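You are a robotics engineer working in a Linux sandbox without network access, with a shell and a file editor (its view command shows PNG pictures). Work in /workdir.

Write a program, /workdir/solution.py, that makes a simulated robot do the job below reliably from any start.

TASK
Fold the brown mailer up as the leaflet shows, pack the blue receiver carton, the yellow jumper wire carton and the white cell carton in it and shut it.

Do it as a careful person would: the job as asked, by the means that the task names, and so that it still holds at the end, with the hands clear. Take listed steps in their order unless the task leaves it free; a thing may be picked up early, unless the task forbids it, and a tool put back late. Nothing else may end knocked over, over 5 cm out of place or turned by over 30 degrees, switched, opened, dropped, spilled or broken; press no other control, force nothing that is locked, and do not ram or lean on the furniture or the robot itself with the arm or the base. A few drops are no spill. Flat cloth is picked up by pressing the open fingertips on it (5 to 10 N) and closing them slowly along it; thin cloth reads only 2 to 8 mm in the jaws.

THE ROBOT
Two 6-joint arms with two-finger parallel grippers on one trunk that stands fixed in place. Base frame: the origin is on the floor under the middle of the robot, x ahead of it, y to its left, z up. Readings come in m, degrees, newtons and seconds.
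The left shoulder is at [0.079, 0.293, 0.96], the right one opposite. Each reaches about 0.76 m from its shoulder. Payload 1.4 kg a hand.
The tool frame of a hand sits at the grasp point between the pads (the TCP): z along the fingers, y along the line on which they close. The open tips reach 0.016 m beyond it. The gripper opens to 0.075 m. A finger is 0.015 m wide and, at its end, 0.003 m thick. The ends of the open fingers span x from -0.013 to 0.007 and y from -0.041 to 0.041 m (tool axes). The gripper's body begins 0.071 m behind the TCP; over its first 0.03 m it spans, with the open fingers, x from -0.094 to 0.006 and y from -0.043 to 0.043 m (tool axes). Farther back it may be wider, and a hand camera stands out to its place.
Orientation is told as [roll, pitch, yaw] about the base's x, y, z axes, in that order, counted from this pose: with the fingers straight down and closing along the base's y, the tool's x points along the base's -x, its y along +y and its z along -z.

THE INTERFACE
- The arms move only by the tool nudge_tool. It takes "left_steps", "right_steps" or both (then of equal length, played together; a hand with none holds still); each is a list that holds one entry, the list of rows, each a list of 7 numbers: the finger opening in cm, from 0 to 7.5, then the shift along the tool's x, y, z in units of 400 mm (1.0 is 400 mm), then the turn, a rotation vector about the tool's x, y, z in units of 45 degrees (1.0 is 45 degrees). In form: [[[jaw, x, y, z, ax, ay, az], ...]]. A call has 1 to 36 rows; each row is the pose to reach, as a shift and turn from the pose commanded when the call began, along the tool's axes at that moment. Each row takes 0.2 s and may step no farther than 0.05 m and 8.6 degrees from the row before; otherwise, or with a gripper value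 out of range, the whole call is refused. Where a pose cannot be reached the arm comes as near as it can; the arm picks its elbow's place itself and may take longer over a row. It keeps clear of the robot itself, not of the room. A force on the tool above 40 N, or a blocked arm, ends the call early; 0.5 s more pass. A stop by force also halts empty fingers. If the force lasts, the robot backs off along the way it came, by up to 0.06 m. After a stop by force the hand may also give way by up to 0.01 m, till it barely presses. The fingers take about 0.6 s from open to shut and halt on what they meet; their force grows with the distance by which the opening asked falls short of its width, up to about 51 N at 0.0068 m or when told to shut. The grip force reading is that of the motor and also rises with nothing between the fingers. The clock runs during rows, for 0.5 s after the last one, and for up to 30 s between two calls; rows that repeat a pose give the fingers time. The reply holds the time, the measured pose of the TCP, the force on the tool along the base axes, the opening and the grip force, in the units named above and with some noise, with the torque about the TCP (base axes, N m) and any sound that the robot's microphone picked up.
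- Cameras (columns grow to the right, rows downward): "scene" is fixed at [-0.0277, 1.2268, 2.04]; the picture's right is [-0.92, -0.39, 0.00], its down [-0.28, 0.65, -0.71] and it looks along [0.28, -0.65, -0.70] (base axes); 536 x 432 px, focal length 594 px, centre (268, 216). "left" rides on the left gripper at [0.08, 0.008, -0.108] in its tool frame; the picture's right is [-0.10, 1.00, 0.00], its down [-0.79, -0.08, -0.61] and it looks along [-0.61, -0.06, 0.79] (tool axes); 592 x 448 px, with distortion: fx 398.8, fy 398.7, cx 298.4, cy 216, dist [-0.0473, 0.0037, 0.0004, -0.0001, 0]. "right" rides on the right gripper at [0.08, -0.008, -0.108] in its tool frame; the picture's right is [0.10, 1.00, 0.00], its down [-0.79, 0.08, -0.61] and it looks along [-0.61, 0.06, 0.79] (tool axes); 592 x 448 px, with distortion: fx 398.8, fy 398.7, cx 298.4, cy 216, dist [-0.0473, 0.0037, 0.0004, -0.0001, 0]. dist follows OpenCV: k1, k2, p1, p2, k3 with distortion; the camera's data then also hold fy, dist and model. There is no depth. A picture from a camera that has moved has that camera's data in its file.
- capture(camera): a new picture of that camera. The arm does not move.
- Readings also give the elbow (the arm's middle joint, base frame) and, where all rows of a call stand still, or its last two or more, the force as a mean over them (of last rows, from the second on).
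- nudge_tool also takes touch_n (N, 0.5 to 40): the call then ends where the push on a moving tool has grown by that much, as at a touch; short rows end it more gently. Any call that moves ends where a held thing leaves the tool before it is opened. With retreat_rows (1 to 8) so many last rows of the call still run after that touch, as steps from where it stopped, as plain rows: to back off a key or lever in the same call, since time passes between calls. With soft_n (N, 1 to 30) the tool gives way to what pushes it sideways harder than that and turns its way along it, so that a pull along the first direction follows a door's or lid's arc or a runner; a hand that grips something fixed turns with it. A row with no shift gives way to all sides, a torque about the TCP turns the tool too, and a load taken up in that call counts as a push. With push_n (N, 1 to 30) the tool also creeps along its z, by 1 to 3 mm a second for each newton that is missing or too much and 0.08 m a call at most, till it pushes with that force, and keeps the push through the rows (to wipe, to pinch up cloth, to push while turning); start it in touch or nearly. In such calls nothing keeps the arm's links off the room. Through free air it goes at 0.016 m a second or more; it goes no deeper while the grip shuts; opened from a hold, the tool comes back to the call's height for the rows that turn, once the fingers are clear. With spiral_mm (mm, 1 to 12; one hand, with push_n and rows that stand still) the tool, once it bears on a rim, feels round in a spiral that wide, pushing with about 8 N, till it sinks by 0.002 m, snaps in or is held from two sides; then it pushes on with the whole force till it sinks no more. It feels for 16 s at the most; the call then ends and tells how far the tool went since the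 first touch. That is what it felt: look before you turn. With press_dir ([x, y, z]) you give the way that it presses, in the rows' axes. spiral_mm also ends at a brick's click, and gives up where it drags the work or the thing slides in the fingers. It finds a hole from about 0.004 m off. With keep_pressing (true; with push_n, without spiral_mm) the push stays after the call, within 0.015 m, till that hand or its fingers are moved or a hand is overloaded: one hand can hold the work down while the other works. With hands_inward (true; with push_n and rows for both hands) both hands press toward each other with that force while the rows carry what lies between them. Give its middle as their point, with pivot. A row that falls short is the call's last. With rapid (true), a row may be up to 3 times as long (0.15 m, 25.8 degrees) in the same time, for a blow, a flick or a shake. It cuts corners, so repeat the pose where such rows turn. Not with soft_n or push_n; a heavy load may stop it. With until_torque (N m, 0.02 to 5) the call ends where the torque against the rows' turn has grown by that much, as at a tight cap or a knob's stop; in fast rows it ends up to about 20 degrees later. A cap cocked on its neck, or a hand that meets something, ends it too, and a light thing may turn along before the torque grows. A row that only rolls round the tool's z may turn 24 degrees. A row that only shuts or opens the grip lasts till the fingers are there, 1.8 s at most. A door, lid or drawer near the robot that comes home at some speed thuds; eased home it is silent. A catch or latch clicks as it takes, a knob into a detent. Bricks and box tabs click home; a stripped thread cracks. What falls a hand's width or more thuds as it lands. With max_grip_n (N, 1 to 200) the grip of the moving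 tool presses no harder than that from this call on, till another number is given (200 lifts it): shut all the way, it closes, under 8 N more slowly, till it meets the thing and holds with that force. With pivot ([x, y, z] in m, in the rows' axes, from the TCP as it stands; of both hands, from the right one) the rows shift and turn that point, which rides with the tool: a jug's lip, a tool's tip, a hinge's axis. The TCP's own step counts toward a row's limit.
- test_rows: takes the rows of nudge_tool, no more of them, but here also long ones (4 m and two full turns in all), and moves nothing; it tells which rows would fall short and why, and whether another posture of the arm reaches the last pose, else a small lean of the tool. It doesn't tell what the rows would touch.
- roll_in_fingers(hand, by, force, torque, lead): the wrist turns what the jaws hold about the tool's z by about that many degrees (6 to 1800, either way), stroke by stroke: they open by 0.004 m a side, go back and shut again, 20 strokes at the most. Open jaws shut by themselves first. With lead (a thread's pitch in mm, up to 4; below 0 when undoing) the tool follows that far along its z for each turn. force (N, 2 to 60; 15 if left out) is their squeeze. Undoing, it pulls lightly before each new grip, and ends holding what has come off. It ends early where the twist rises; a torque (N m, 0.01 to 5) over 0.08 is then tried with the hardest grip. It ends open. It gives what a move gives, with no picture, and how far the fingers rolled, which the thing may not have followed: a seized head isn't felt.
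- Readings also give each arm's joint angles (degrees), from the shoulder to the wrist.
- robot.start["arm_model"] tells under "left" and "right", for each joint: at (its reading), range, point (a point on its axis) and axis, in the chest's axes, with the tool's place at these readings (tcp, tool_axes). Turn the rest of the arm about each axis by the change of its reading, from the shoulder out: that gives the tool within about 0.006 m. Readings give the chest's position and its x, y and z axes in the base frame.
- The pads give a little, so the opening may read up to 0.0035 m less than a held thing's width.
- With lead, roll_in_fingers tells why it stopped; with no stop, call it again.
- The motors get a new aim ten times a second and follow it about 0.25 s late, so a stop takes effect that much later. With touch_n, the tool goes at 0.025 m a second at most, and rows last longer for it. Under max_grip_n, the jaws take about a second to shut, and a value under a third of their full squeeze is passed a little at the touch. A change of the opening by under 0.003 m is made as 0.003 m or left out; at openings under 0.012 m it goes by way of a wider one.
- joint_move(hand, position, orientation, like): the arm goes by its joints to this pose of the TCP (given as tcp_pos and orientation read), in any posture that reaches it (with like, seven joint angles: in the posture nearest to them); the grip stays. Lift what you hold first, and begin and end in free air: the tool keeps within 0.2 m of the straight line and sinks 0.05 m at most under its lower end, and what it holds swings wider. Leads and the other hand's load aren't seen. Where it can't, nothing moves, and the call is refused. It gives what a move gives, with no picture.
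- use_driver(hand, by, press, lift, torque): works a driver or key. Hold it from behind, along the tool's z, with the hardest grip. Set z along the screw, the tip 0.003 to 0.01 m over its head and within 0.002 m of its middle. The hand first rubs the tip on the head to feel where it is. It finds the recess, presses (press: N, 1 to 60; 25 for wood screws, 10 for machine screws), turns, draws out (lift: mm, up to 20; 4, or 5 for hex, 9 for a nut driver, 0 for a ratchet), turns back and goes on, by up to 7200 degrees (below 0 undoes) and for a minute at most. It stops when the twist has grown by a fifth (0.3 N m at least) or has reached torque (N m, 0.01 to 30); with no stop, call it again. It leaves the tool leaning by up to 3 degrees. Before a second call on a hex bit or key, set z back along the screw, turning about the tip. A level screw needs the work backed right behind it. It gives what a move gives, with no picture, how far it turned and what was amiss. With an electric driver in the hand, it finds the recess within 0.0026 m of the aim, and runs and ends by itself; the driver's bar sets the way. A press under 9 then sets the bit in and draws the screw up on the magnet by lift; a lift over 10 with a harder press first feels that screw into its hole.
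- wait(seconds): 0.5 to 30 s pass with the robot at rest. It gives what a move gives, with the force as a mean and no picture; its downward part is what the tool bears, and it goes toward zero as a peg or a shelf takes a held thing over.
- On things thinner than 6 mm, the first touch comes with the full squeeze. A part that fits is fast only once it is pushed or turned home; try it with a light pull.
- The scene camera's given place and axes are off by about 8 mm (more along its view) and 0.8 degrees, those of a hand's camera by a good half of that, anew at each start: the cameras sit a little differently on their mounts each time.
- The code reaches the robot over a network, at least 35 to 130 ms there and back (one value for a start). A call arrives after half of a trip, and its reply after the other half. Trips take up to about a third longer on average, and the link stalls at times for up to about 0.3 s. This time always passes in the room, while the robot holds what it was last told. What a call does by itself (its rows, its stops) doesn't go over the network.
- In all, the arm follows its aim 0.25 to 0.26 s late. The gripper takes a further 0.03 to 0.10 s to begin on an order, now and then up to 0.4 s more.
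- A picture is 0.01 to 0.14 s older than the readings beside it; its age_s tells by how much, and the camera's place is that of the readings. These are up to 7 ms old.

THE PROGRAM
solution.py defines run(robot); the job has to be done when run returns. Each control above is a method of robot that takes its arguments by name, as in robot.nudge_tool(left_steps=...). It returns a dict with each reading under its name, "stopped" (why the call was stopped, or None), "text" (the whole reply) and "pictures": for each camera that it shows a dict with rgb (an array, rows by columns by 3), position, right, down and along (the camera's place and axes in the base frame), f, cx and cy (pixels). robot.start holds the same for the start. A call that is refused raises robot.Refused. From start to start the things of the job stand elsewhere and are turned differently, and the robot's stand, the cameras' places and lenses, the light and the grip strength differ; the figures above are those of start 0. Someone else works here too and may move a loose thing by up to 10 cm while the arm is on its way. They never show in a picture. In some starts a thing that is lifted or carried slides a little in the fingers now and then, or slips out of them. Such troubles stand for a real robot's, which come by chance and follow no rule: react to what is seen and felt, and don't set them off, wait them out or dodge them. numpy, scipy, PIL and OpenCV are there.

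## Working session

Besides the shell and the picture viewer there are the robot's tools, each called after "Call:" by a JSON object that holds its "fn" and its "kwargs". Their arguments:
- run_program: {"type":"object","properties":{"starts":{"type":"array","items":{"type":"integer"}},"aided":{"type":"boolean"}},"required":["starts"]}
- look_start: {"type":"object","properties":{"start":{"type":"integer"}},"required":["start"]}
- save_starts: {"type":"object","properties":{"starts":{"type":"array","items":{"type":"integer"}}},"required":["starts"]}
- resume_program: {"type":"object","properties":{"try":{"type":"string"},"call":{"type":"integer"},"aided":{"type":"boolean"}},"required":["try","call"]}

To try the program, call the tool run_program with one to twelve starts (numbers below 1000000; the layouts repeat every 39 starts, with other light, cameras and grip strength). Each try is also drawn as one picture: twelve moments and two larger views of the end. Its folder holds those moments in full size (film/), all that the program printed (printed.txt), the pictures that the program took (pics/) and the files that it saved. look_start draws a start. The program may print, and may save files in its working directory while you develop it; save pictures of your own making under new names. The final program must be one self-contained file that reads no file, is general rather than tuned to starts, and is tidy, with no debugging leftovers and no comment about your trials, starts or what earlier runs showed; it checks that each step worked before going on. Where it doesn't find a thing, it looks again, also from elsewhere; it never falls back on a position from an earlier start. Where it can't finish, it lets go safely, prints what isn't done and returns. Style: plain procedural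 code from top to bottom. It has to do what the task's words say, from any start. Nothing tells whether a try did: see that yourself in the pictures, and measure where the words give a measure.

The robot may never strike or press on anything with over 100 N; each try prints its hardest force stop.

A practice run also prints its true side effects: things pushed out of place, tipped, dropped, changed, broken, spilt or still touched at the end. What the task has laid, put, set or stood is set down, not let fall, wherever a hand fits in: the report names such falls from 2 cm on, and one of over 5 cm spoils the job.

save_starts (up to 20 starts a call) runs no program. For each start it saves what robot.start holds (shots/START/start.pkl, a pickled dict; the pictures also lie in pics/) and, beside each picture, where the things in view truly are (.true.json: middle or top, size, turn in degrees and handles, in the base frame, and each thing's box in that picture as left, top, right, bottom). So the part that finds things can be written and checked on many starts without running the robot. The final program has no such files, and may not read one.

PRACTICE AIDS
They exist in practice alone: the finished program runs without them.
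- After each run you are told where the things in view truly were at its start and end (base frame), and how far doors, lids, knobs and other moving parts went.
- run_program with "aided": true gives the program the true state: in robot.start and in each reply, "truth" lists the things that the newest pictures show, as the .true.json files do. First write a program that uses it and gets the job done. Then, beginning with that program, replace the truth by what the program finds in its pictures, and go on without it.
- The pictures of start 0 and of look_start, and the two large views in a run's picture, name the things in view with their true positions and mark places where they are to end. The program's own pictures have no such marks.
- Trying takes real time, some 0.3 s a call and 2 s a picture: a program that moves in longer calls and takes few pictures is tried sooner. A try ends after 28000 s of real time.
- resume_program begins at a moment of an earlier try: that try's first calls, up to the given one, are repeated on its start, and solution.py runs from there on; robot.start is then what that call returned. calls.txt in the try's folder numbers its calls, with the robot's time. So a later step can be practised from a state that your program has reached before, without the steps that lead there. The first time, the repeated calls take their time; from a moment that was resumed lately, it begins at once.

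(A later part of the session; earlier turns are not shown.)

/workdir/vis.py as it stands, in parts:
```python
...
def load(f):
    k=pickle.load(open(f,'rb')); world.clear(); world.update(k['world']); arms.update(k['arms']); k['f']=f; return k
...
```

```bash
cd /workdir; cat src/e_sides.py; cat dev.py; cat sm.sh; cat e.py; ls
```

```text
# --------------------------------------------------------------- the sides
# Here the lid points ahead.

HOLDS = {"right": ((0.435, 0.155, 0.066), (0.44, 0.15, 0.044)), "left": ((0.42, 0.10, 0.044), (0.44, 0.15, 0.044))}
ROLLED = {"front ear": 89.5, "back ear": 89.5, "outer": 89.6, "top": 84.0, "inner": 96.0}


def way_on(hand, bench, direction):
    return bench[:3, :3] @ mirror(hand) @ direction


def beside(hand, jaw=0.0):
    travel(hand, hand_at(hand, bench_of(), (0, 0.22, 0.12), 45, -15), jaw)


def pinch(hand, pose, force=200):
    """Shuts the jaws and tells how thick the thing between them is."""
    move({hand: [pose]}, jaw=0.0, rest=5, max_grip_n=force)
    return world["reply"][hand + "_grip_width"]


def flap_stage(hand, bench, hinge, end, angle, radius, height, lean, pitch):
    """The shut fingers on the outside of a flap whose crease stands upright at the far (+1) or near (-1) end."""
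    cos, sin = np.cos(np.radians(angle)), np.sin(np.radians(angle))
    proud = 0.0035 + 0.005 * abs(cos)
    point = end * (0.054 - radius * sin + proud * cos), hinge + radius * cos + proud * sin, height
    return hand_at(hand, bench, point, lean, pitch), way_on(hand, bench, (-end * cos, -sin, 0)), 0.0


def fold_flap(hand, stage, approach, top):
    """Folds a flap well past square and holds it there, so that it springs back to about square."""
    go(hand, *approach, jaw=0.0, speed=0.12, rest=1)
    settle(hand)
    go(hand, stage(-10)[0], speed=0.08)
    swing(hand, [stage(angle) for angle in np.linspace(5, top, 12)], 1.5, 6)
    mark("flap", hand)
    world["robot"].wait(seconds=20)
    go(hand, *[stage(angle)[0] for angle in np.linspace(top - 10, 62, 6)], backed_off(stage(62)[0], 0.07), speed=0.08)


def fold_back_ear(hand):
    """Folds the back ear in from the side, under the wing."""
    def stage(angle):
        height = np.interp(angle, (0, 80), (0.02, 0.03))
        give = 0.001 if world["rolled"] else np.interp(angle, (-10, 25, 70, 120), (0.006, 0.003, 0.004, 0.009))
        return flap_stage(hand, shifted(bench, give * bench[:3, 0]), 0.0873, 1, angle,
                          np.interp(angle, (-35, -10), (0.045, 0.037)), height,
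                          np.interp(angle, (0, 90), (60, 52)), np.interp(angle, (0, 50, 130), (-5, -15, -40)))

    bench = held_for(hand)
    beside(hand)
    fold_flap(hand, stage, [backed_off(stage(-35)[0], 0.07), stage(-35)[0]], 149 if world["rolled"] else 168)
    world["angles"]["back ear" + SIGN[hand]] = 92.0


def fold_front_ear(hand):
    def stage(angle):
        return flap_stage(hand, bench, 0.0873, -1, angle, 0.037, 0.036, 28, np.interp(angle, (-20, 20, 90, 140), (-22, -27, -20, -12)))

    bench = held_for(hand)
    travel(hand, hand_at(hand, bench, (-0.05, 0.17, 0.12), 30, -25), 0.0)
    fold_flap(hand, stage, [shifted(stage(-20)[0], 0.045 * Z), stage(-20)[0]], 147)
    world["angles"]["front ear" + SIGN[hand]] = 90.0


def right_back_wall(hand):
    """Pushes the back wall upright from behind, under the wing."""
    def at(ahead, out=0.075):
        return hand_at(hand, bench, (ahead, out, 0.034), 70, -2, 0, (0.0065, 0, 0))

    bench = held_for(hand)
    beside(hand)
    go(hand, hand_at(hand, bench, (0.02, 0.19, 0.09), 50, -10), at(0.085, 0.16), at(0.085), jaw=0.0, rest=1)
    settle(hand)
    go(hand, at(0.062), (at(0.055), way_on(hand, bench, (-2, 0, 0))), speed=0.03, rest=2)
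    mark("upright", hand)
    go(hand, at(0.07), at(0.075, 0.10), speed=0.03)
    go(hand, at(0.075, 0.16), hand_at(hand, bench, (0.02, 0.20, 0.09), 30, -5))
    world["angles"]["back"] = 87.0


def roll_stage(hand, bench, outer, rolled, lean, jaw=None, outside=None):
    """The inner fingertip on the inner wall, which has rolled so far on the outer wall."""
    def toward(angle):
        return np.array([np.cos(np.radians(angle)), np.sin(np.radians(angle))])

    total = outer + rolled
    radius = np.interp(rolled, (100, 150), (0.042, 0.054))
    out, up = (np.array([0.0909, 0.0015]) + 0.063 * toward(outer) + 0.0067 * toward(outer + min(rolled, 90))
               + radius * toward(total) + 0.0025 * toward(total - 90))
    jaw = outside - out - 0.001 if jaw is None else jaw
    ahead, pitch = (np.interp(total, (60, 150), ends) for ends in ((0, 0.02), (-25, -44)))
    pose = hand_at(hand, bench, (ahead, out, up), lean, pitch, 0, (0.004, -jaw / 2 - 0.001, 0))
    return pose, across(hand, bench, min(total, 185)), jaw


def palm_press(hand, bench, force, lean=0.0):
    """The pose astride a rolled wall in which the palm bears on its top, and the wrench for that."""
    pose = hand_at(hand, bench, (0.023, 0.087, 0.011), lean, -44)
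    return pose, np.r_[-force * Z, np.cross(pose[:3, :3] @ (0.006, 0, -0.085), -force * Z)]


def tilt_under(hand, bench):
    """Has the holding hand tilt the mailer, and slips the outer finger under the raised edge of the side wall."""
    def low(out, up):
        return hand_at(hand, bench, (0, 0.2203 + out, up), 38, -20, 0, (0, 0.025, 0))

    holder, grip = OTHER[hand], arms[OTHER[hand]]["goal"]
    edge = bench @ frame(origin=mirror(holder) @ (0, 0.0909, 0))
    tilted = edge @ frame(spin(X, 6.5 * SIDE[holder]), 0.003 * Z) @ np.linalg.inv(edge) @ grip
    travel(hand, low(0.014, 0.06), 0.05, rest=2)
    go(hand, low(0.014, 0.009), rest=1)
    settle(hand)
    go(holder, grip, blend(grip, tilted, 0.5), tilted, speed=0.02, rest=2)
    go(hand, low(-0.018, 0.009), speed=0.04, rest=1)
    go(holder, blend(grip, tilted, 0.5), grip, (grip, -8 * Z), speed=0.02, rest=1)
    mark("under", hand)


def lift_side(hand):
    """Swings a side wall up by its cut edge."""
    def lifted(angle, out=0.0):
        return hand_at(hand, bench, on_arc(0.0909, 0.111 + out, angle, 0, 0.0015), 48, -20, 0, (0, 0.025, 0))

    bench = held_for(hand)
    if angle_of("outer" + SIGN[hand]) < 10:
        tilt_under(hand, bench)
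    else:
        travel(hand, lifted(10, 0.05), 0.05)
    go(hand, *[(lifted(a), across(hand, bench, a)) for a in np.linspace(10, 88, 12)], speed=0.08, rest=2)
    go(hand, *[lifted(a) for a in np.linspace(88, 35, 6)], lifted(35, 0.045), speed=0.1)
    world["angles"]["outer" + SIGN[hand]] = 60.0


def roll_side(hand):
    """Rolls the inner wall down over the ears and pinches the two walls together."""
    def stage(*values):
        return roll_stage(hand, bench, *values)

    bench = held_for(hand)
    first = stage(30, 0, 55, 0)[0]
    travel(hand, shifted(backed_off(first, 0.06), 0.02 * Z), 0.0)
    go(hand, backed_off(first, 0.04), rest=1)
    go(hand, first, speed=0.08)
    force = swing(hand, [stage(45, 0, 55, 0), stage(60, 0, 48, 0), stage(75, 0, 40, 0), stage(90, 0, 35, 0),
                         stage(90, 15, 30, 0.015), stage(90, 30, 25, 0.02), stage(90, 45, 20, 0.03),
                         stage(90, 60, 15, 0.045), stage(90, 75, 8, 0.06)], 1, 6)
    mark("r75", hand)
    swing(hand, [stage(90, rolled, 0, None, outside) for rolled, outside in
                 ((90, 0.108), (105, 0.108), (120, 0.104), (135, 0.097), (150, 0.095), (155, 0.095))], force, 8)
    mark("r155", hand)
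    astride = palm_press(hand, bench, 0)[0]
    for jaw in (0.027, 0.02, 0.013):
        go(hand, (shifted(astride, way_on(hand, bench, (0, 0.004 - jaw / 2, 0))), -2 * Z), jaw=jaw, rest=2)
    fine("j13")
    pinch(hand, astride)
    aside = (true_pose(hand) - astride)[:3, 3] @ bench[:3, 1]
    world["box"] = shifted(world["box"], aside * bench[:3, 1])
    go(hand, palm_press(hand, bench_of(), 5), rest=1)
    fine("pinched")


def latch(hand):
    """Rolls a side wall and presses it down with the palm till its tabs click into their slots."""
    clicks = world["clicks"]
    roll_side(hand)
    checkpoint("astride" + SIGN[hand])
    free_front()
    bench = bench_of()
    for lean, press, squeeze in ((-5, 20, 10), (-7, 23, 14), (-2, 23, 5), (-5, 23, 8)):
        pinch(hand, palm_press(hand, bench, 0))
        fine("hard")
        go(hand, palm_press(hand, bench, press, lean), rest=2)
        fine("palm")
        pinch(hand, palm_press(hand, bench, press, lean), squeeze)
        fine("eased")
        if world["clicks"] > clicks:
            pinch(hand, palm_press(hand, bench, 18), 20)
            fine("home")
            world["rolled"].append(hand)
            world["angles"].update({name + SIGN[hand]: angle for name, angle in ROLLED.items()}, front=89.0, back=89.0)
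            break
    astride = palm_press(hand, bench, 0)[0]
    go(hand, astride, rest=1)
    go(hand, shifted(astride, 0.005 * Z), jaw=0.03, rest=3)
    go(hand, backed_off(shifted(astride, 0.03 * Z), 0.05), hand_at(hand, bench, (-0.06, 0.13, 0.13), 5, -30), speed=0.12)


def front_grip(hand, box, out, rise=0.0):
    """The hand astride the front wall, so far to its own side."""
    wall = box @ frame(spin(Z, 90)) @ frame(spin(Y, -2), (-0.054, 0, 0))
    return hand_at(hand, wall, (0, out + 0.4 * rise, 0.038 + rise), 0, -40, -90)


def reaches_front(hand, out, *boxes):
    return all(fits(hand, front_grip(hand, box, out, rise), 4) for box in boxes for rise in (0, 0.075))


def hold_front(hand, x, y, out=0.044):
    """Pinches the front wall and takes the mailer to a place."""
    travel(hand, front_grip(hand, world["box"], out, 0.075), 0.036)
    grip = front_grip(hand, world["box"], out)
    go(hand, grip, speed=0.1, rest=1)
    settle(hand)
    world["holder"] = hand
    if not 0.0012 < pinch(hand, grip, 30) < 0.006:
        raise Hindered("the front wall isn't between the fingers")
    carry(hand, x, y)


def carry(hand, x, y):
    """Slides the mailer in the hand to a place, with its lid ahead, and holds it down there."""
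    box, target = world["box"], flat_frame(x, y, -np.pi / 2)
    grip = np.linalg.inv(box) @ arms[hand]["goal"]
    shares = np.linspace(0, 1, 3 + int(gap(box, target)[1] / 10))
    path = [frame(blend(box, target, share)[:3, :3], blend(box, target, share ** 2)[:3, 3]) for share in shares]
    go(hand, *[shifted(stop @ grip, 0.004 * Z) for stop in path], speed=0.06, rest=1)
    settle(hand)
    go(hand, target @ grip, (target @ grip, -8 * Z), speed=0.03, rest=2)
    world.update(box=target, place=np.array([x, y]))


def bring_mailer(x, y, out):
    """Takes the mailer to a place with whichever hand can do that, and lets go."""
    boxes = world["box"], flat_frame(x, y, -np.pi / 2)
    ways = [(hand, aside) for hand in HANDS for aside in (out, 0.01, -0.03) if reaches_front(hand, aside, *boxes)]
    hand, out = (ways or [("left", out)])[0]
    travel_round(OTHER[hand], park_pose(OTHER[hand]))
    hold_front(hand, x, y, out)
    free_front()
    look(hand)


def free_front():
    hand, world["holder"] = world["holder"], None
    if hand:
        pose = arms[hand]["goal"]
        go(hand, pose, rest=1)
        go(hand, pose, jaw=0.036, rest=2)
        go(hand, backed_off(shifted(pose, 0.03 * Z), 0.07), speed=0.12)
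        stand_by(hand)


def stands_at(x, y, within, degrees):
    distance, angle = gap(world["box"], flat_frame(x, y, -np.pi / 2))
    return distance < within and angle < degrees


def held_for(hand):
    """Has the other hand hold the mailer where this hand's work is within reach; gives the bench frame."""
    x, y, out = HOLDS[hand][len(world["rolled"]) == 2]
    for _ in range(4):
        gripping = world["holder"] == OTHER[hand] and world["reply"][OTHER[hand] + "_grip_width"] > 0.0008
        if gripping and stands_at(x, y, 0.02, 7):
            return bench_of()
        if world["holder"]:
            free_front()
            look(hand)
        if not stands_at(x, y, 0.2, 30) or not reaches_front(OTHER[hand], out, world["box"]):
            bring_mailer(x, y, 0.01)
        hold_front(OTHER[hand], x, y, out)
        stand_by(hand)
        look(hand)
    raise Hindered("the mailer can't be brought to the work place")


def fold_side(hand):
    sign = SIGN[hand]
    work(hand, fold_back_ear, ("back ear" + sign, "back"), 68)
    work(hand, fold_front_ear, ("front ear" + sign, "back ear" + sign, "back"), 68)
    checkpoint("ears" + sign)
    if not world["rolled"]:
        work(hand, right_back_wall, ("back",), 81)
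    work(hand, lift_side, ("outer" + sign,), 35)
    checkpoint("lifted" + sign)
    work(hand, latch, ("inner" + sign, "top" + sign, "outer" + sign), done=lambda: hand in world["rolled"])
# ---- development helpers (not part of the final program)
import pickle,os,sys,time as _time,traceback
np.set_printoptions(precision=4,suppress=True,linewidth=200)
_LOG=open('log.txt','a')
def log(*a): print(*a,file=_LOG,flush=True)
class Proxy:
    def __init__(s,robot,n=0): s.r=robot;s.n=n;s.start=robot.start;s.Refused=robot.Refused;s.truth={}
    def __getattr__(s,name):
        f=getattr(s.r,name)
        def call(**k):
            s.n+=1; r=f(**k)
            for t in r.get('truth') or []: s.truth[t['name']]=dict(t,n=s.n)
            x=[l for l in r['text'].split('\n') if not l.startswith(('stops so far','time_s','left_','right_','chest','taken','left joints allow','right joints allow'))]
            if (x or r.get('stopped')) and name!='test_rows': log('  !',s.n,r.get('stopped') or '',' / '.join(x)[:300])
            return r
        return call
def checkpoint(name):
    n=world['robot'].n
    pickle.dump((n,dict({k:v for k,v in world.items() if k!='robot'},_truth=world['robot'].truth),arms),open(f'ck_{name}.pkl','wb')); log('CK',name,n)
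def restore(robot,run,name):
    import glob
    runs=run if isinstance(run,(list,tuple)) else [run]
    cands=[pickle.load(open(f,'rb')) for r in runs for f in glob.glob(f'/workdir/runs/{r if isinstance(r,str) else "%03d"%r}*/ck_{name}.pkl') if os.path.dirname(f)!=os.getcwd()]
    def far(c): return abs(c[1]['reply']['time_s']-robot.start['time_s'])*0.01+sum(np.abs(np.array(c[1]['reply'][h+'_joint angles'])-robot.start[h+'_joint angles']).sum() for h in HANDS)
    n,w,a=min(cands,key=far); log('restored',n,round(far((n,w,a)),2))
    world.update(w);arms.update(a);world['robot']=Proxy(robot,n);world['robot'].truth=world.pop('_truth',{});[world.setdefault(k,v) for k,v in dict(carrying=None,holder=None,rolled=[],floor=0.0).items()]
    world['packed']=world['packed'] or {}
    for v in arms.values(): v['force']=np.r_[v['force'],np.zeros(6-len(v['force']))]
_SN=[0]
def snap(tag,*cams):
    out=[]
    for c in cams or ('scene',):
        v=take(c);_SN[0]+=1;out.append(v)
        cv2.imwrite(f's{_SN[0]:03d}_{tag}_{c[0]}.png',v['rgb'][:,:,::-1])
    log(tag,angles()); return out
def angles():
    T=world['robot'].truth; n=world['robot'].n
    s=' '.join(''.join(w[0] for w in k.split()[2:])+('d' if k.endswith('lid') else '')+('g' if k.endswith('wing') else '')+'=%.0f'%t['now'] for k,t in sorted(T.items()) if 'now' in t and t['n']>n-4 and abs(t['now'])>0.6)
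    m=T.get('brown mailer')
    return s+(f" | {m['centre']} {m['yaw']} t{m['tilt']}" if m else '')
def where(hand,B=None):
    p=true_pose(hand); g=arms[hand]['goal']
    if B is not None: p=np.linalg.inv(B)@p; g=np.linalg.inv(B)@g
    return f"{hand[0]} at {np.round(p[:3,3]*1000,1)} goal {np.round(g[:3,3]*1000,1)} dq {np.round(np.degrees(inverse(hand,arms[hand]['sent'],arms[hand]['q'])[0]-read_joints(hand)),1)} F {world['reply'][hand+'_contact_force']}"
def test(paths):
    to_tcp=frame(origin=-TIP);steps={}
    for hand,poses in paths.items():
        back=np.linalg.inv(arms[hand]['sent']@to_tcp);rows=[]
        for pose in poses:
            q=inverse(hand,pose,arms[hand]['q'])[0]; step=back@forward(hand,q-arms[hand]['offset'])@to_tcp
            rows.append(np.r_[100*arms[hand]['jaw'],step[:3,3]/0.4,turn_of(step[:3,:3])/np.radians(45)].tolist())
        steps[hand+'_steps']=[rows]
    return world['robot'].test_rows(**steps)['text']
def low(hand,pose,jaw): return (place(pose,grippts(hand,jaw))[:,2].min()-TABLE)*1000
_move=move
def move(paths,speed=0.15,jaw=None,rest=0,**o):
    for hand,poses in paths.items():
        j=jaw.get(hand) if isinstance(jaw,dict) else jaw; j=arms[hand]['jaw'] if j is None else j
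        for k,p in enumerate(poses):
            p=p[0] if isinstance(p,tuple) else p
            z=low(hand,p,max(j,arms[hand]['jaw']) if k==0 else j)
            if z<-2.5: log(f'  ?? {hand} stop {k} is {z:.0f} mm under the table')
    _move(paths,speed,jaw,rest,**o)
    c=clearance(read_joints('left')+arms['left']['offset'],arms['left']['jaw'],read_joints('right')+arms['right']['offset'],arms['right']['jaw'])
    d=clearance(*[v for h in HANDS for v in (inverse(h,arms[h]['sent'],arms[h]['q'])[0],arms[h]['jaw'])])
    if c[0]<0.015 or d[0]<0.025: log(f'  ?? arms {c[0]*1000:.0f} mm apart {c[1]} {c[2]}; commanded {d[0]*1000:.0f} {d[1]} {d[2]}')
def mark(tag,hand=None,cams=None):
    if hand: log('   ',where(hand,bench_of()))
    snap(tag,*(cams or ('scene',)))
def raw_box():
    T=world['robot'].truth; m=T['brown mailer']; yaw=np.radians(m['yaw']); P=[(0,0)];Q=[m['centre'][:2]]
    for k,p in (('front wall',(0,-0.054)),('back wall',(0,0.054)),('left outer wall',(-0.0909,0)),('right outer wall',(0.0909,0))):
        t=T.get('brown mailer '+k)
        if t and t['n']==m['n']: P.append(p);Q.append(t['pivot'][:2])
    P=np.array(P);Q=np.array(Q)
    f=least_squares(lambda v:np.r_[((P@turn(Z*v[2])[:2,:2].T+v[:2])-Q).ravel()/0.0003,(v[2]-yaw)/0.005],np.r_[Q[0],yaw]).x
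    return flat_frame(*f)
def true_box(): return world['corr']@raw_box()
NAMES={'front':'front wall','back':'back wall','lid':'lid','tuck':'tuck flap'}
for _s,_w in (('+','right'),('-','left')):
    NAMES.update({'front ear'+_s:_w+' front ear','back ear'+_s:_w+' back ear','wing'+_s:_w+' lid wing','outer'+_s:_w+' outer wall','top'+_s:_w+' wall top','inner'+_s:_w+' inner wall'})
def true_angles():
    T=world['robot'].truth; return {k:T['brown mailer '+v]['now'] for k,v in NAMES.items() if 'brown mailer '+v in T}
def keep(tag,views,**more):
    _SN[0]+=1; n=world['robot'].n
    for v in views: cv2.imwrite(f"s{_SN[0]:03d}_{tag}_{v['name'][0]}.png",v['rgb'][:,:,::-1])
    pickle.dump(dict(tag=tag,views=views,world={k:v for k,v in world.items() if k not in('robot','views','reply')},arms=arms,box=true_box() if AIDED() else None,angles=true_angles(),
        cartons={c:true_carton(c) for c in CARTONS if AIDED() and any(k.startswith(c) for k in world['robot'].truth)},truth=world['robot'].truth,n=n,**more),open(f'k{_SN[0]:03d}.pkl','wb'))
AIDED=lambda: 'corr' in world and bool(world['robot'].truth)
_take=take; LAST={}
def take(name):
    LAST[name]=_take(name); return LAST[name]
_locate=locate
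def locate(hand,names):
    prior=dict(box=world['box'],angles=dict(world['angles'])); ok=_locate(hand,names); now=dict(box=world['box'],angles=world['angles'])
    for v in LAST.values(): v.pop('planes',None)
    world.update(prior); keep('look',[LAST[hand],LAST['scene']],names=names,est=now); world.update(now)
    T=true_angles() if AIDED() else {}; s=''
    if AIDED(): s=f"err {np.round((world['box']-true_box())[:2,3]*1000,1)} {np.degrees(wrap(heading(world['box'])-heading(true_box()))):.1f}"
    log('look',hand[0],'' if ok else 'NOT FOUND',' '.join(f"{n}={angle_of(n):.0f}/{T.get(n,np.nan):.0f}" for n in names),s,'moved',np.round((world['box']-prior['box'])[:2,3]*1000))
    return ok
_spot=spot_carton
def spot_carton(view,name,middle,reach,floors=(TABLE,),least=0.55,swivel=90):
    p=_spot(view,name,middle,reach,floors,least,swivel)
    if not view.get('kept'): view['kept']=1; keep('carton',[view],name=name)
    if p is not None:
        s=''
        if AIDED() and any(k.startswith(name) for k in world['robot'].truth): T=true_carton(name); s=f"err {np.round((p-T)[:2,3]*1000,1)} {(np.degrees(heading(p)-heading(T))+90)%180-90:.1f}"
        log('carton',name,np.round(p[:3,3],3),s)
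    return p
STAGES=['found','placed','front','right','left','packed','tuck','shut','parked']
for _s,(_w,_f) in zip(STAGES,JOB): globals()['stage_'+_s]=_f
def stages(robot,run=None,after=None,last='parked'):
    if run: restore(robot,run,after)
    else: set_up(Proxy(robot))
    try:
        for s in STAGES[STAGES.index(after)+1 if after else 0:STAGES.index(last)+1]:
            globals()['stage_'+s](); checkpoint(s)
    except Exception: log(traceback.format_exc()[-900:]); snap('fail','scene','left','right')
def guarded(f):
    def run(robot):
        try: f(robot)
        except Exception: log(traceback.format_exc()[-600:]); snap('fail','scene','left','right')
    return run
TRACE=[0]
def trace(hand,force,lag):
    if not TRACE[0]: return
    take('scene'); take(hand); a=true_angles(); B=np.linalg.inv(bench_of()); log(' '.join(f'{k}={a[k]:.0f}' for k in TRACE[0]),f'    f={force:.1f} lag={lag*1000:.1f}',np.round((B@true_pose(hand))[:3,3]*1000),np.round((B@arms[hand]['goal'])[:3,3]*1000))
def true_carton(name):
    t=[v for k,v in world['robot'].truth.items() if k.startswith(name)][0]
    return world['corr']@flat_frame(*t['centre'][:2],np.radians(t['yaw']+90))
def cartons():
    if not AIDED(): return [log('   ',n,'est',np.round(p[:2,3]*1000),round(np.degrees(heading(p)))) for n,p in world['packed'].items()]
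    B=np.linalg.inv(bench_of(true_box()))
    for n in world['packed']:
        t=[v for k,v in world['robot'].truth.items() if k.startswith(n)][0]; c=B@true_carton(n)
        log('   ',n,np.round(c[:2,3]*1000),round(np.degrees(heading(c))),t['centre'][2],t['tilt'],'est',np.round(world['packed'][n][:2,3]*1000),round(np.degrees(heading(world['packed'][n]))),'age',world['robot'].n-t['n'])
def fine(tag):
     a=true_angles(); log(tag,' '.join(f'{k}={v:.1f}' for k,v in a.items() if abs(v)>3 and k[:3] in ('top','inn','bac') and 'ear' not in k),'w',[world['reply'][h+'_grip_width'] for h in HANDS],'clicks',world['clicks'])
def found_box():
    if 'brown mailer' not in world['robot'].truth: return
    world['corr']=world['box']@np.linalg.inv(raw_box()); log('absolute',np.round((world['box']-raw_box())[:2,3]*1000,1),round(np.degrees(heading(world['corr'])),2))
def resume(robot,run,last='parked'):
    import glob
    def far(f):
        c=pickle.load(open(f,'rb')); return abs(c[1]['reply']['time_s']-robot.start['time_s'])*0.01+sum(np.abs(np.array(c[1]['reply'][h+'_joint angles'])-robot.start[h+'_joint angles']).sum() for h in HANDS)
    fs=[f for s in STAGES for f in glob.glob(f'/workdir/runs/{run}*/ck_{s}.pkl') if os.path.dirname(f)!=os.getcwd()]
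    stages(robot,run,os.path.basename(min(fs,key=far))[3:-4],last)
def restore_k(robot,run,k):
    import glob
    d=pickle.load(open(glob.glob(f'/workdir/runs/{run}*/k{k:03d}.pkl')[0],'rb')); world.update(d['world']); arms.update(d['arms'])
    world.update(robot=Proxy(robot,d['n']),reply=robot.start,views=[]); world['robot'].truth=d['truth']; log('restored',d['n']); return d
def watch(*hands):
    global send
    _s=send
    def send(aims,**k):
        try: _s(aims,**k)
        finally:
            for h in hands:
                if h in aims: log(world['robot'].n,where(h),np.degrees(read_joints(h)+arms[h]['offset']-arms[h]['q']).round(1),world['reply'][h+'_ft_torque'])
#!/bin/bash
for r in runs/$1_*; do echo "== $r"; grep -E 'HINDERED|AGAIN|ASTRAY|REFUSED|Unfinished|Error|fail|NOT FOUND|TIGHT|^ +!|look l +lid|\?\? arms' $r/log.txt | grep -vE 'held thing left|click' | cut -c1-${W:-150} | head -${N:-14}; grep -E '^    (blue|yellow|white)' $r/log.txt | tail -3 | cut -d' ' -f5-12 | cut -c1-28 | tr '\n' '|'; grep -E '^CK' $r/log.txt | tail -1; done
def run(robot): stages(robot)
__pycache__
build.py
cal.pkl
cal1.py
cal2.py
cal3.py
cal4.py
cal5.py
cal6.py
cal_D.pkl
crop.py
dev.py
dry.py
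e.py
ed.py
final.py
fit0.pkl
fit0.py
fit1.py
fitcol.py
fitcol2.py
geo.py
gview.py
kin.py
l.sh
last.sh
lg.sh
lib0.py
log.txt
mont.py
mot.py
o1.py
o10.pkl
o10.py
o11.py
o12.py
o13.py
o14.py
o15.py
o16.py
o17.py
o18.py
o2.py
o3.py
o30.py
o31.py
o32.py
o33.py
o34.py
o35.py
o36.py
o37.py
o38.py
o4.py
o5.pkl
o5.py
o6.py
o7.pkl
o7.py
o8.py
o9.py
off.py
pics
roll.py
rows.pkl
runs
shape.py
shots
sm.sh
solution.py
src
src_bak_0200
src_bak_2030
src_bak_2200
src_bak_2300
src_bak_2350
src_old
start0
summ.py
t1.py
t2.py
tops.py
truth.py
v
vis.py
vis0.py
```

```bash
cd /workdir; ls runs | tail -12; sed -n '/CK left/,$p' runs/113_start216/log.txt | cut -c1-190 | head -90; cat off.py; cat src/b_0model.py
```

```text
109_start31
110_start0
111_start0
112_start0
113_start210
113_start211
113_start212
113_start216
113_start217
113_start218
113_start219
113_start221
CK left 457
  fit 0.93
look l   err [ 4.3 -0.5] -0.3 moved [ 5. -0.]
  fit 0.96
look r   err [-1.6  0.5] 0.1 moved [-6.  1.]
  carton blue 0.84
carton blue [ 0.461 -0.168  0.736] err [-2.   2.5] -0.3
  ?? right stop 0 is -3 mm under the table
touch -2.5
picked blue 0.041
touch -1.4
    r at [ 3.8 28.3  8.6] goal [ 8. 33. 10.] dq [-0.2  2.5  0.7 -1.1 -0.1 -0.7] F [-0.7, 0.7, 5.4]
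down bw=89 fw=89 lbe=90 lfe=90 liw=88 low=90 lwt=91 rbe=90 riw=99 row=90 rwt=80 | [0.419, 0.073, 0.741] -90.0 t0
  fit 0.99
look r   err [-1.5  0.1] 0.1 moved [ 0. -0.]
  carton blue 0.85
carton blue [0.423 0.099 0.743] err [ 0.6 -1.7] -0.3
    blue [ 1. 30.] 0 0.751 0 est [ 3. 29.] 0 age 0
plan [('yellow', array([ 0.515 , -0.1501]))]
drag yellow [ 0.6185 -0.1488  0.7593] [ 0.5265 -0.1484  0.7579]
  carton yellow 0.88
carton yellow [ 0.61  -0.146  0.734] err [4.1 1.2] -0.3
touch -4.9
  carton yellow 0.82
carton yellow [ 0.523 -0.147  0.74 ] err [-2.6 -3.2] -0.3
  fit 0.98
look r   err [-2.2  0.7] 0.2 moved [-1.  1.]
  carton blue 0.85
carton blue [0.421 0.1   0.743] err [-1.2 -0.6] 0.7
    blue [ 1. 30.] 0 0.751 0 est [ 2. 29.] 1 age 0
  carton yellow 0.85
carton yellow [ 0.525 -0.141  0.736] err [-0.7  2.3] -0.3
  ?? right stop 0 is -3 mm under the table
touch -2.7
picked yellow 0.0376
touch -3.1
    r at [  3.4 -35.    6.9] goal [  8.  -29.    7.5] dq [-0.2  2.6  0.7 -1.4  0.3  0.4] F [-2.4, -1.8, 6.6]
down bw=89 fw=89 liw=88 low=90 lwt=91 rbe=90 rfe=90 riw=99 row=90 rwt=80 | [0.419, 0.073, 0.741] -90.0 t0
  fit 0.98
look r   err [-1.5  0.2] 0.0 moved [ 1. -1.]
  carton yellow 0.77
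carton yellow [0.422 0.038 0.743] err [-0.7 -1.1] -0.3
  carton blue 0.84
carton blue [0.423 0.099 0.743] err [ 0.6 -1.6] -0.3
    blue [ 1. 30.] 0 0.751 0 est [ 3. 29.] 0 age 0
    yellow [  1. -32.] -180 0.751 0 est [  2. -33.] 0 age 0
  fit 0.98
look r   err [-0.9  0.4] -0.3 moved [1. 1.]
  carton yellow 0.77
carton yellow [0.424 0.021 0.743] err [-0.6 -0.9] -0.3
  carton blue 0.84
carton blue [0.424 0.114 0.743] err [-0.1 -0.9] -0.3
    blue [ 3. 43.] 1 0.751 0 est [ 3. 42.] 1 age 0
    yellow [  3. -50.] 179 0.751 0 est [  4. -51.] -1 age 0
plan [('white', array([ 0.515 , -0.1501]))]
drag white [ 0.6978 -0.0349  0.7624] [ 0.5255 -0.1452  0.7599]
  carton white 0.55
touch -3.6
  carton white 0.73
carton white [ 0.69 -0.04  0.74] err [-8.9 -5.7] 7.7
  fit 0.99
look r   err [-1.6  1.3] -0.1 moved [-1.  1.]
  carton yellow 0.78
carton yellow [0.423 0.022 0.743] err [-1.8  0.5] 0.7
  carton blue 0.85
carton blue [0.422 0.115 0.743] err [-1.8  0.5] -0.3
    blue [ 3. 43.] 1 0.751 0 est [ 2. 43.] 1 age 0
    yellow [  3. -50.] 179 0.751 0 est [  3. -50.] 0 age 0
plan [('white', array([ 0.515 , -0.1501]))]
drag white [ 0.6986 -0.0358  0.7624] [ 0.5255 -0.1452  0.7599]
  carton white 0.52
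touch -3.9
  ! 632 stopped in row 6 (right hand): the force on the tool passed its limit at 40 N (the readings are from after the stop); the commanded pose is now the measured one stopped in row 6 (rig
HINDERED pack stopped in row 6 (right hand): the force on the tool passed its limit at 40 N (the readings are from after the stop); the commanded pose is now the measured one
  fit 0.95
look l   err [-0.  -1.8] -0.9 moved [ 2. -3.]
  fit 0.98
look r   err [-1.4  1. ] -0.2 moved [-2.  3.]
  carton yellow 0.78
carton yellow [0.423 0.022 0.743] err [-1.6  0.3] -0.3
  carton blue 0.85
carton blue [0.422 0.115 0.743] err [-1.6  0.3] -0.3
    blue [ 3. 43.] 1 0.751 0 est [ 2. 43.] 1 age 0
    yellow [  3. -50.] 179 0.751 0 est [  3. -50.] -1 age 0
plan [('white', array([ 0.515 , -0.1501]))]
drag white [ 0.6986 -0.0358  0.7624] [ 0.5255 -0.1452  0.7599]
  carton white 0.53
touch -3.7
  ! 663 stopped in row 6 (right hand): the force on the tool passed its limit at 40 N (the readings are from after the stop); the commanded pose is now the measured one stopped in row 6 (rig
HINDERED pack stopped in row 6 (right hand): the force on the tool passed its limit at 40 N (the readings are from after the stop); the commanded pose is now the measured one
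import build,types
def log(*a): pass
exec(build.lib())
from truth import truth,start
np.set_printoptions(precision=2,suppress=True,linewidth=200)
def begin(s):
    d=start(s); world.clear(); arms.clear(); set_up(types.SimpleNamespace(start=d)); return {n:view_of(n,d['pictures'][n]) for n in d['pictures']}
import pickle,re
exec(open('/workdir/shape.py').read())
def ck(run,name):
    import glob
    n,w,a=pickle.load(open(glob.glob(f'/workdir/runs/{run if isinstance(run,str) else "%03d_*"%run}/ck_{name}.pkl')[0],'rb')); world.update(w); arms.update(a)
def marg(hand,P):
    q=solve(hand,P,0)
    if q is None: return '  -  '
    m=np.degrees(np.minimum(q-arms[hand]['range'][:,0],arms[hand]['range'][:,1]-q)); return '%2.0f J%d'%(m.min(),m.argmin()+1)
BOXED={'front':89,'back':89}
for s in '+-': BOXED.update({'front ear'+s:90,'back ear'+s:90,'outer'+s:90,'top'+s:80,'inner'+s:100})
# -------------------------------------------------------------- the mailer
# Its frame: the middle of the base's underside, x to the right wall, y to the lid. Each panel is told as it
# lies in the flat blank: the panel it hangs on, the way that leads away from that, the crease's distance
# from the middle, and its corners in mm. Panels that come in pairs end in "+" and "-".

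def both_halves(half):
    return half + [(-x, y) for x, y in half[::-1]]


def make_panels():
    middle = {
        "base": (None, Y, 0, both_halves([(90.9, -54), (90.9, 54)])),
        "front": ("base", -Y, 54, both_halves([(0, -106.6), (7, -109.6), (10, -116.6), (87.3, -116.6), (87.3, -54)])),
        "back": ("base", Y, 54, both_halves([(87.3, 54), (87.3, 117.2)])),
        "lid": ("back", Y, 117.2, both_halves([(79.3, 117.2), (79.3, 222)])),
        "tuck": ("lid", Y, 222, both_halves([(76, 222), (76, 265), (71, 277), (60, 281.5)]))}
    paired = {
        "front ear": ("front", 87.3, [(87.3, -114.8), (111, -113.5), (135.6, -100), (135.6, -61), (132, -58), (87.3, -58)]),
        "back ear": ("back", 87.3, [(87.3, 58), (132, 58), (135.6, 61), (135.6, 100), (111, 113.5), (87.3, 114.8)]),
        "wing": ("lid", 79.3, [(79.3, 118), (90, 120), (101, 125.5), (111, 133), (122, 146), (133, 164), (133, 196),
                               (79.3, 216)]),
        "outer": ("base", 90.9, [(90.9, -55.5), (153.9, -55.5), (153.9, 55.5), (90.9, 55.5)]),
        "top": ("outer", 153.9, [(153.9, -52.3), (160.6, -52.3), (160.6, 52.3), (153.9, 52.3)]),
        "inner": ("top", 160.6, [(160.6, -52), (220.3, -48.3), (220.3, 48.3), (160.6, 52)])}
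    panels = {name: (parent, way, crease / 1000, np.array(corners) / 1000)
              for name, (parent, way, crease, corners) in middle.items()}
    for sign, side in (("+", 1), ("-", -1)):
        for name, (parent, crease, corners) in paired.items():
            panels[name + sign] = (parent + sign if parent in paired else parent, side * X, crease / 1000,
                                   np.array(corners[::side]) * (side, 1) / 1000)
    return panels


PANELS = make_panels()


def panel_poses(box, angles):
    """For each panel, the pose that takes it from the flat blank to where it is at these crease angles."""
    poses = {None: box}
    for name, (parent, way, crease, _) in PANELS.items():
        axes, pivot = spin(np.cross(way, Z), angles.get(name, 0.0)), way * crease + Z * BOARD / 2
        poses[name] = poses[parent] @ frame(axes, pivot - axes @ pivot)
    return poses
```

```bash
cd /workdir; cat src/b_vision.py | sed -n 1,110p; ls runs/113_start216 | grep -E '^s[0-9]' | tail -40 | tr '\n' ' '
```

```text
# ----------------------------------------------------------------- cameras

def take(name):
    """A picture with its lens and, for a hand's camera, the joint angles that go with it."""
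    data = world["robot"].capture(camera=name)["pictures"][name]
    return view_of(name, data)


def view_of(name, data):
    axes = Rotation.from_matrix(np.array([data["right"], data["down"], data["along"]]).T).as_matrix()
    view = {"name": name, "rgb": np.asarray(data["rgb"]), "pose": frame(axes, data["position"]),
            "focal": np.array([data["f"], data.get("fy", data["f"])]),
            "centre": np.array([data["cx"], data["cy"]]) - 0.5,
            "lens": np.array(data.get("dist", np.zeros(5)), float)}
    if name in HANDS:
        arm = arms[name]
        read = shifted(view["pose"], arm["shift"]) @ np.linalg.inv(camera_mount(name))
        view["q"] = inverse(name, read, read_joints(name))[0]
        view["jaw"] = world["reply"][name + "_grip_width"]
        view["pose"] = forward(name, view["q"] + arm["offset"]) @ arm["mount"]
    elif "scene" in world:
        view["pose"] = world["scene"]
    view["free"] = free_pixels(view)
    return view


def project(view, points, pose=None):
    pose = view["pose"] if pose is None else pose
    local = (np.asarray(points) - pose[:3, 3]) @ pose[:3, :3]
    depth = np.maximum(local[..., 2], 1e-3)
    x, y = local[..., 0] / depth, local[..., 1] / depth
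    square = np.minimum(x * x + y * y, 2.0)
    k1, k2, p1, p2, k3 = view["lens"]
    gain = 1 + square * (k1 + square * (k2 + square * k3))
    bent = np.stack([x * gain + 2 * p1 * x * y + p2 * (square + 2 * x * x),
                     y * gain + 2 * p2 * x * y + p1 * (square + 2 * y * y)], -1)
    return bent * view["focal"] + view["centre"]


def sample(image, pixels, outside=np.nan, order=1):
    return map_coordinates(image, [pixels[..., 1], pixels[..., 0]], order=order, cval=outside)


FINGER = np.array([(0.0065, 0.0, 0.0), (0.0065, 0.0025, 0.0), (-0.006, 0.0, 0.0), (-0.006, 0.0025, 0.0),
                   (0.0065, 0.0, -0.075), (0.0065, 0.027, -0.072), (-0.075, 0.0, -0.062), (-0.075, 0.027, -0.062)])


def finger_corners(jaw):
    return [(FINGER + (0, jaw / 2, 0)) * (1, side, 1) for side in (-1, 1)]


def free_pixels(view):
    """Zero where the camera's own gripper, or for the scene camera an arm, may be in the picture."""
    free = np.ones(view["rgb"].shape[:2], np.uint8)
    if view["name"] in HANDS:
        arm = arms[view["name"]]
        body = [(x, y, -0.072) for x in (0.004, -0.09) for y in (-0.06, 0.06)] + [(0.004, y, -0.1) for y in (-0.06, 0.06)]
        hulls = [project(view, corners, arm["mount"]) for corners in finger_corners(view["jaw"]) + [np.array(body)]]
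        width = 7 if arm.get("calibrated") else 41
    else:
        hulls, width = [], 5
        for hand in HANDS:
            points, _, pose = chain(hand, arms[hand]["q"])
            parts = finger_corners(arms[hand]["jaw"]) + [GRIPPER_BODY, np.vstack([GRIPPER_CAMERA, (0, 0, -0.14)])]
            joints = [*points[1:4], *place(pose, [(-0.044, 0, -0.2), (-0.044, 0, -0.12)])]
            links = [np.vstack([end + 0.05 * np.vstack([np.eye(3), -np.eye(3)]) for end in ends]) for ends in zip(joints, joints[1:])]
            hulls += [project(view, corners) for corners in [place(pose, part) for part in parts] + links]
    for pixels in hulls:
        cv2.fillConvexPoly(free, cv2.convexHull(pixels.clip(-2000, 2000).round().astype(np.int32)), 0)
    return cv2.erode(free, cv2.getStructuringElement(cv2.MORPH_ELLIPSE, (width, width)))


def top_view(view, image, xs, ys, z, pose=np.eye(4)):
    """An image as seen on a level grid; NaN where the camera doesn't see the grid."""
    gx, gy = np.meshgrid(xs, ys)
    pixels = project(view, place(pose, np.stack([gx, gy, np.full_like(gx, z)], -1)))
    return np.where(sample(view["free"], pixels, 0, 0) > 0, sample(image, pixels), np.nan)


def log_colours(view, blur=1.0):
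    """The logarithms of a picture's red, green and blue."""
    return np.log(cv2.GaussianBlur(view["rgb"].astype(np.float32), (0, 0), blur) + 4).transpose(2, 0, 1)


def card_votes(view):
    """+1 where the picture has the card's colour, -1 where it has another, 0 where it can't tell."""
    red, green, blue = log_colours(view)
    lit = (green > np.percentile(green, 80) - 1.0) & (view["free"] > 0)
    warm = red - blue - np.clip(np.percentile((red - blue)[lit], 20), -0.15, 0.05) if lit.any() else red - blue
    card = (warm > 0.22) & (warm < 0.85) & (red - green > -0.06) & (red - green < 0.29)
    return np.where(lit, np.where(card, 1.0, -1.0), 0.0).astype(np.float32)


# --------------------------------------------------------------- the blank
# Its frame: the middle of the base's underside, x to the right wall, y to the lid.

HALF_OUTLINE = np.array([
    (10, -116.6), (87.3, -116.6), (87.3, -114.8), (111, -113.5), (135.6, -100), (135.6, -61), (132, -58),
    (90, -58), (90, -55.5), (153.9, -55.5), (153.9, -52.3), (220.3, -48.3), (220.3, 48.3), (153.9, 52.3),
    (153.9, 55.5), (90, 55.5), (90, 58), (132, 58), (135.6, 61), (135.6, 100), (111, 113.5), (87.3, 114.8),
    (80, 118), (90, 120), (101, 125.5), (111, 133), (122, 146), (133, 164), (133, 196), (81, 215.5),
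    (81, 222), (76, 222), (76, 265), (71, 277), (60, 281.5), (0, 281.5)]) / 1000
OUTLINE = np.vstack([HALF_OUTLINE, HALF_OUTLINE[::-1] * (-1, 1)])
SLOT = np.array([(82, 17), (82, 39), (86.5, 39), (86.5, 17)]) / 1000


def outline_marks():
    """Points along the blank's cut edges and slots, with their outward directions."""
    edges = list(zip(HALF_OUTLINE, HALF_OUTLINE[1:]))
    for slot in (SLOT, SLOT[::-1] * (1, -1)):
s074_look_l.png s074_look_s.png s075_carton_r.png s076_look_l.png s076_look_s.png s077_look_l.png s077_look_s.png s078_look_r.png s078_look_s.png s079_carton_r.png s080_look_l.png s080_look_s.png s081_carton_r.png s082_look_l.png s082_look_s.png s083_look_l.png s083_look_s.png s084_look_r.png s084_look_s.png s085_carton_r.png s086_look_l.png s086_look_s.png s087_carton_r.png s088_carton_r.png s089_carton_r.png s090_carton_r.png s091_carton_r.png s092_carton_r.png s093_carton_r.png s094_carton_r.png s095_carton_r.png s096_carton_r.png s097_look_l.png s097_look_s.png s098_look_r.png s098_look_s.png s099_carton_r.png s100_fail_s.png s101_fail_l.png s102_fail_r.png 
```

```bash
cd /workdir; R=runs/113_start216; python3 - <<'E'
import pickle,glob
for f in sorted(glob.glob('/workdir/runs/113_start216/k*.pkl'))[-32:]:
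    d=pickle.load(open(f,'rb'))
    t=[v for k,v in d['truth'].items() if k.startswith('white')]
    print(f[-8:],d['tag'],d['n'],d.get('name'),t[0]['centre'],t[0]['yaw'],t[0]['tilt'],t[0]['n'])
E
cat mont.py
```

```text
k068.pkl carton 702 white [0.682, -0.051, 0.765] -48.0 90 702
k069.pkl carton 705 white [0.682, -0.051, 0.765] -48.0 90 705
k070.pkl carton 708 white [0.682, -0.051, 0.765] -48.0 90 708
k071.pkl carton 711 white [0.682, -0.051, 0.765] -48.0 90 711
k072.pkl look 714 None [0.682, -0.051, 0.765] -48.0 90 714
k073.pkl carton 715 yellow [0.682, -0.051, 0.765] -48.0 90 715
k074.pkl look 732 None [0.682, -0.051, 0.765] -48.0 90 732
k075.pkl carton 737 white [0.682, -0.051, 0.765] -48.0 90 737
k076.pkl look 754 None [0.682, -0.051, 0.765] -48.0 90 754
k077.pkl look 771 None [0.682, -0.051, 0.765] -48.0 90 771
k078.pkl look 775 None [0.682, -0.051, 0.765] -48.0 90 775
k079.pkl carton 776 yellow [0.682, -0.051, 0.765] -48.0 90 776
k080.pkl look 793 None [0.682, -0.051, 0.765] -48.0 90 793
k081.pkl carton 798 white [0.682, -0.051, 0.765] -48.0 90 798
k082.pkl look 815 None [0.682, -0.051, 0.765] -48.0 90 815
k083.pkl look 835 None [0.682, -0.051, 0.765] -48.0 90 835
k084.pkl look 839 None [0.682, -0.051, 0.765] -48.0 90 839
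k085.pkl carton 840 yellow [0.682, -0.051, 0.765] -48.0 90 840
k086.pkl look 859 None [0.682, -0.051, 0.765] -48.0 90 859
k087.pkl carton 864 white [0.682, -0.051, 0.765] -48.0 90 864
k088.pkl carton 879 white [0.682, -0.051, 0.765] -48.0 90 879
k089.pkl carton 882 white [0.682, -0.051, 0.765] -48.0 90 882
k090.pkl carton 885 white [0.682, -0.051, 0.765] -48.0 90 885
k091.pkl carton 888 white [0.682, -0.051, 0.765] -48.0 90 888
k092.pkl carton 891 white [0.682, -0.051, 0.765] -48.0 90 891
k093.pkl carton 894 white [0.682, -0.051, 0.765] -48.0 90 894
k094.pkl carton 897 white [0.682, -0.051, 0.765] -48.0 90 897
k095.pkl carton 900 white [0.682, -0.051, 0.765] -48.0 90 900
k096.pkl carton 903 white [0.682, -0.051, 0.765] -48.0 90 903
k097.pkl look 921 None [0.682, -0.051, 0.765] -48.0 90 921
k098.pkl look 925 None [0.682, -0.051, 0.765] -48.0 90 925
k099.pkl carton 926 yellow [0.682, -0.051, 0.765] -48.0 90 926
import sys,glob
from PIL import Image,ImageDraw
def mont(files,out,cols=4,sc=0.75,rot=False):
    ims=[Image.open(f).convert('RGB') for f in files]
    w=int(max(i.width for i in ims)*sc);h=int(max(i.height for i in ims)*sc)
    rows=(len(ims)+cols-1)//cols
    W=Image.new('RGB',(w*min(cols,len(ims)),h*rows))
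    for k,(i,f) in enumerate(zip(ims,files)):
        i=i.resize((int(i.width*sc),int(i.height*sc)),Image.LANCZOS)
        ImageDraw.Draw(i).text((3,3),f.split('/')[-1][:-4],fill=(255,255,0))
        W.paste(i,((k%cols)*w,(k//cols)*h))
    W.save(out)
if __name__=='__main__':
    mont(sys.argv[3:],'/workdir/v/a.png',int(sys.argv[1]),float(sys.argv[2]))
```

```bash
cd /workdir; R=runs/113_start216; python3 - <<'E'
import pickle,glob
for f in sorted(glob.glob('/workdir/runs/113_start216/k*.pkl'))[44:68]:
    d=pickle.load(open(f,'rb'))
    t=[v for k,v in d['truth'].items() if k.startswith('white')]
    print(f[-8:],d['tag'],d['n'],d.get('name'),t[0]['centre'],t[0]['yaw'],t[0]['tilt'],t[0]['n'])
E
ls $R | grep -E '^s0[456]' | tr '\n' ' '
```

```text
k062.pkl carton 654 white [0.698, -0.032, 0.749] -39.0 0 654
k063.pkl look 674 None [0.698, -0.032, 0.749] -39.0 0 674
k064.pkl look 679 None [0.698, -0.032, 0.749] -39.0 0 679
k065.pkl carton 680 yellow [0.698, -0.032, 0.749] -39.0 0 680
k066.pkl carton 685 white [0.698, -0.032, 0.749] -39.0 0 685
k067.pkl carton 699 white [0.682, -0.051, 0.765] -48.0 90 699
k068.pkl carton 702 white [0.682, -0.051, 0.765] -48.0 90 702
k069.pkl carton 705 white [0.682, -0.051, 0.765] -48.0 90 705
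k070.pkl carton 708 white [0.682, -0.051, 0.765] -48.0 90 708
k071.pkl carton 711 white [0.682, -0.051, 0.765] -48.0 90 711
k072.pkl look 714 None [0.682, -0.051, 0.765] -48.0 90 714
k073.pkl carton 715 yellow [0.682, -0.051, 0.765] -48.0 90 715
k074.pkl look 732 None [0.682, -0.051, 0.765] -48.0 90 732
k075.pkl carton 737 white [0.682, -0.051, 0.765] -48.0 90 737
k076.pkl look 754 None [0.682, -0.051, 0.765] -48.0 90 754
k077.pkl look 771 None [0.682, -0.051, 0.765] -48.0 90 771
k078.pkl look 775 None [0.682, -0.051, 0.765] -48.0 90 775
k079.pkl carton 776 yellow [0.682, -0.051, 0.765] -48.0 90 776
k080.pkl look 793 None [0.682, -0.051, 0.765] -48.0 90 793
k081.pkl carton 798 white [0.682, -0.051, 0.765] -48.0 90 798
k082.pkl look 815 None [0.682, -0.051, 0.765] -48.0 90 815
k083.pkl look 835 None [0.682, -0.051, 0.765] -48.0 90 835
k084.pkl look 839 None [0.682, -0.051, 0.765] -48.0 90 839
k085.pkl carton 840 yellow [0.682, -0.051, 0.765] -48.0 90 840
s040_carton_r.png s041_down_r.png s042_look_r.png s042_look_s.png s043_carton_r.png s044_carton_r.png s045_carton_r.png s046_look_r.png s046_look_s.png s047_carton_r.png s048_carton_r.png s049_down_r.png s050_look_r.png s050_look_s.png s051_carton_r.png s052_look_r.png s052_look_s.png s053_carton_r.png s054_carton_r.png s055_carton_r.png s056_look_r.png s056_look_s.png s057_carton_r.png s058_carton_r.png s059_look_l.png s059_look_s.png s060_look_r.png s060_look_s.png s061_carton_r.png s062_carton_r.png s063_look_l.png s063_look_s.png s064_look_r.png s064_look_s.png s065_carton_r.png s066_carton_r.png s067_carton_r.png s068_carton_r.png s069_carton_r.png 
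```

```bash
cd /workdir; R=runs/113_start216; python3 mont.py 3 0.8 $R/s054_carton_r.png $R/s055_carton_r.png $R/s058_carton_r.png $R/s059_look_s.png $R/s066_carton_r.png $R/s067_carton_r.png;  python3 - <<'E'
import pickle,glob
for k in (54,55,58,62):
    d=pickle.load(open('/workdir/runs/113_start216/k%03d.pkl'%k,'rb'))
    t=[v for k,v in d['truth'].items() if k.startswith('white')]
    print(k,d['tag'],d['n'],d.get('name'),t[0]['centre'],t[0]['yaw'],t[0]['tilt'],t[0]['n'], d['cartons']['white'][:3,3], d['world']['cartons']['white'][:3,3])
E
```

```text
54 carton 600 white [0.695, -0.034, 0.749] -34.0 0 600 [ 0.69769055 -0.03479978  0.74      ] [ 0.68896781 -0.03969951  0.74      ]
55 carton 614 white [0.696, -0.034, 0.749] -37.0 0 614 [ 0.69869054 -0.03479476  0.74      ] [ 0.51672788 -0.1499565   0.73746807]
58 carton 623 white [0.696, -0.034, 0.749] -37.0 0 623 [ 0.69869054 -0.03479476  0.74      ] [ 0.68974453 -0.04049818  0.74      ]
62 carton 654 white [0.698, -0.032, 0.749] -39.0 0 654 [ 0.70068047 -0.03278474  0.74      ] [ 0.68974453 -0.04049818  0.74      ]
```

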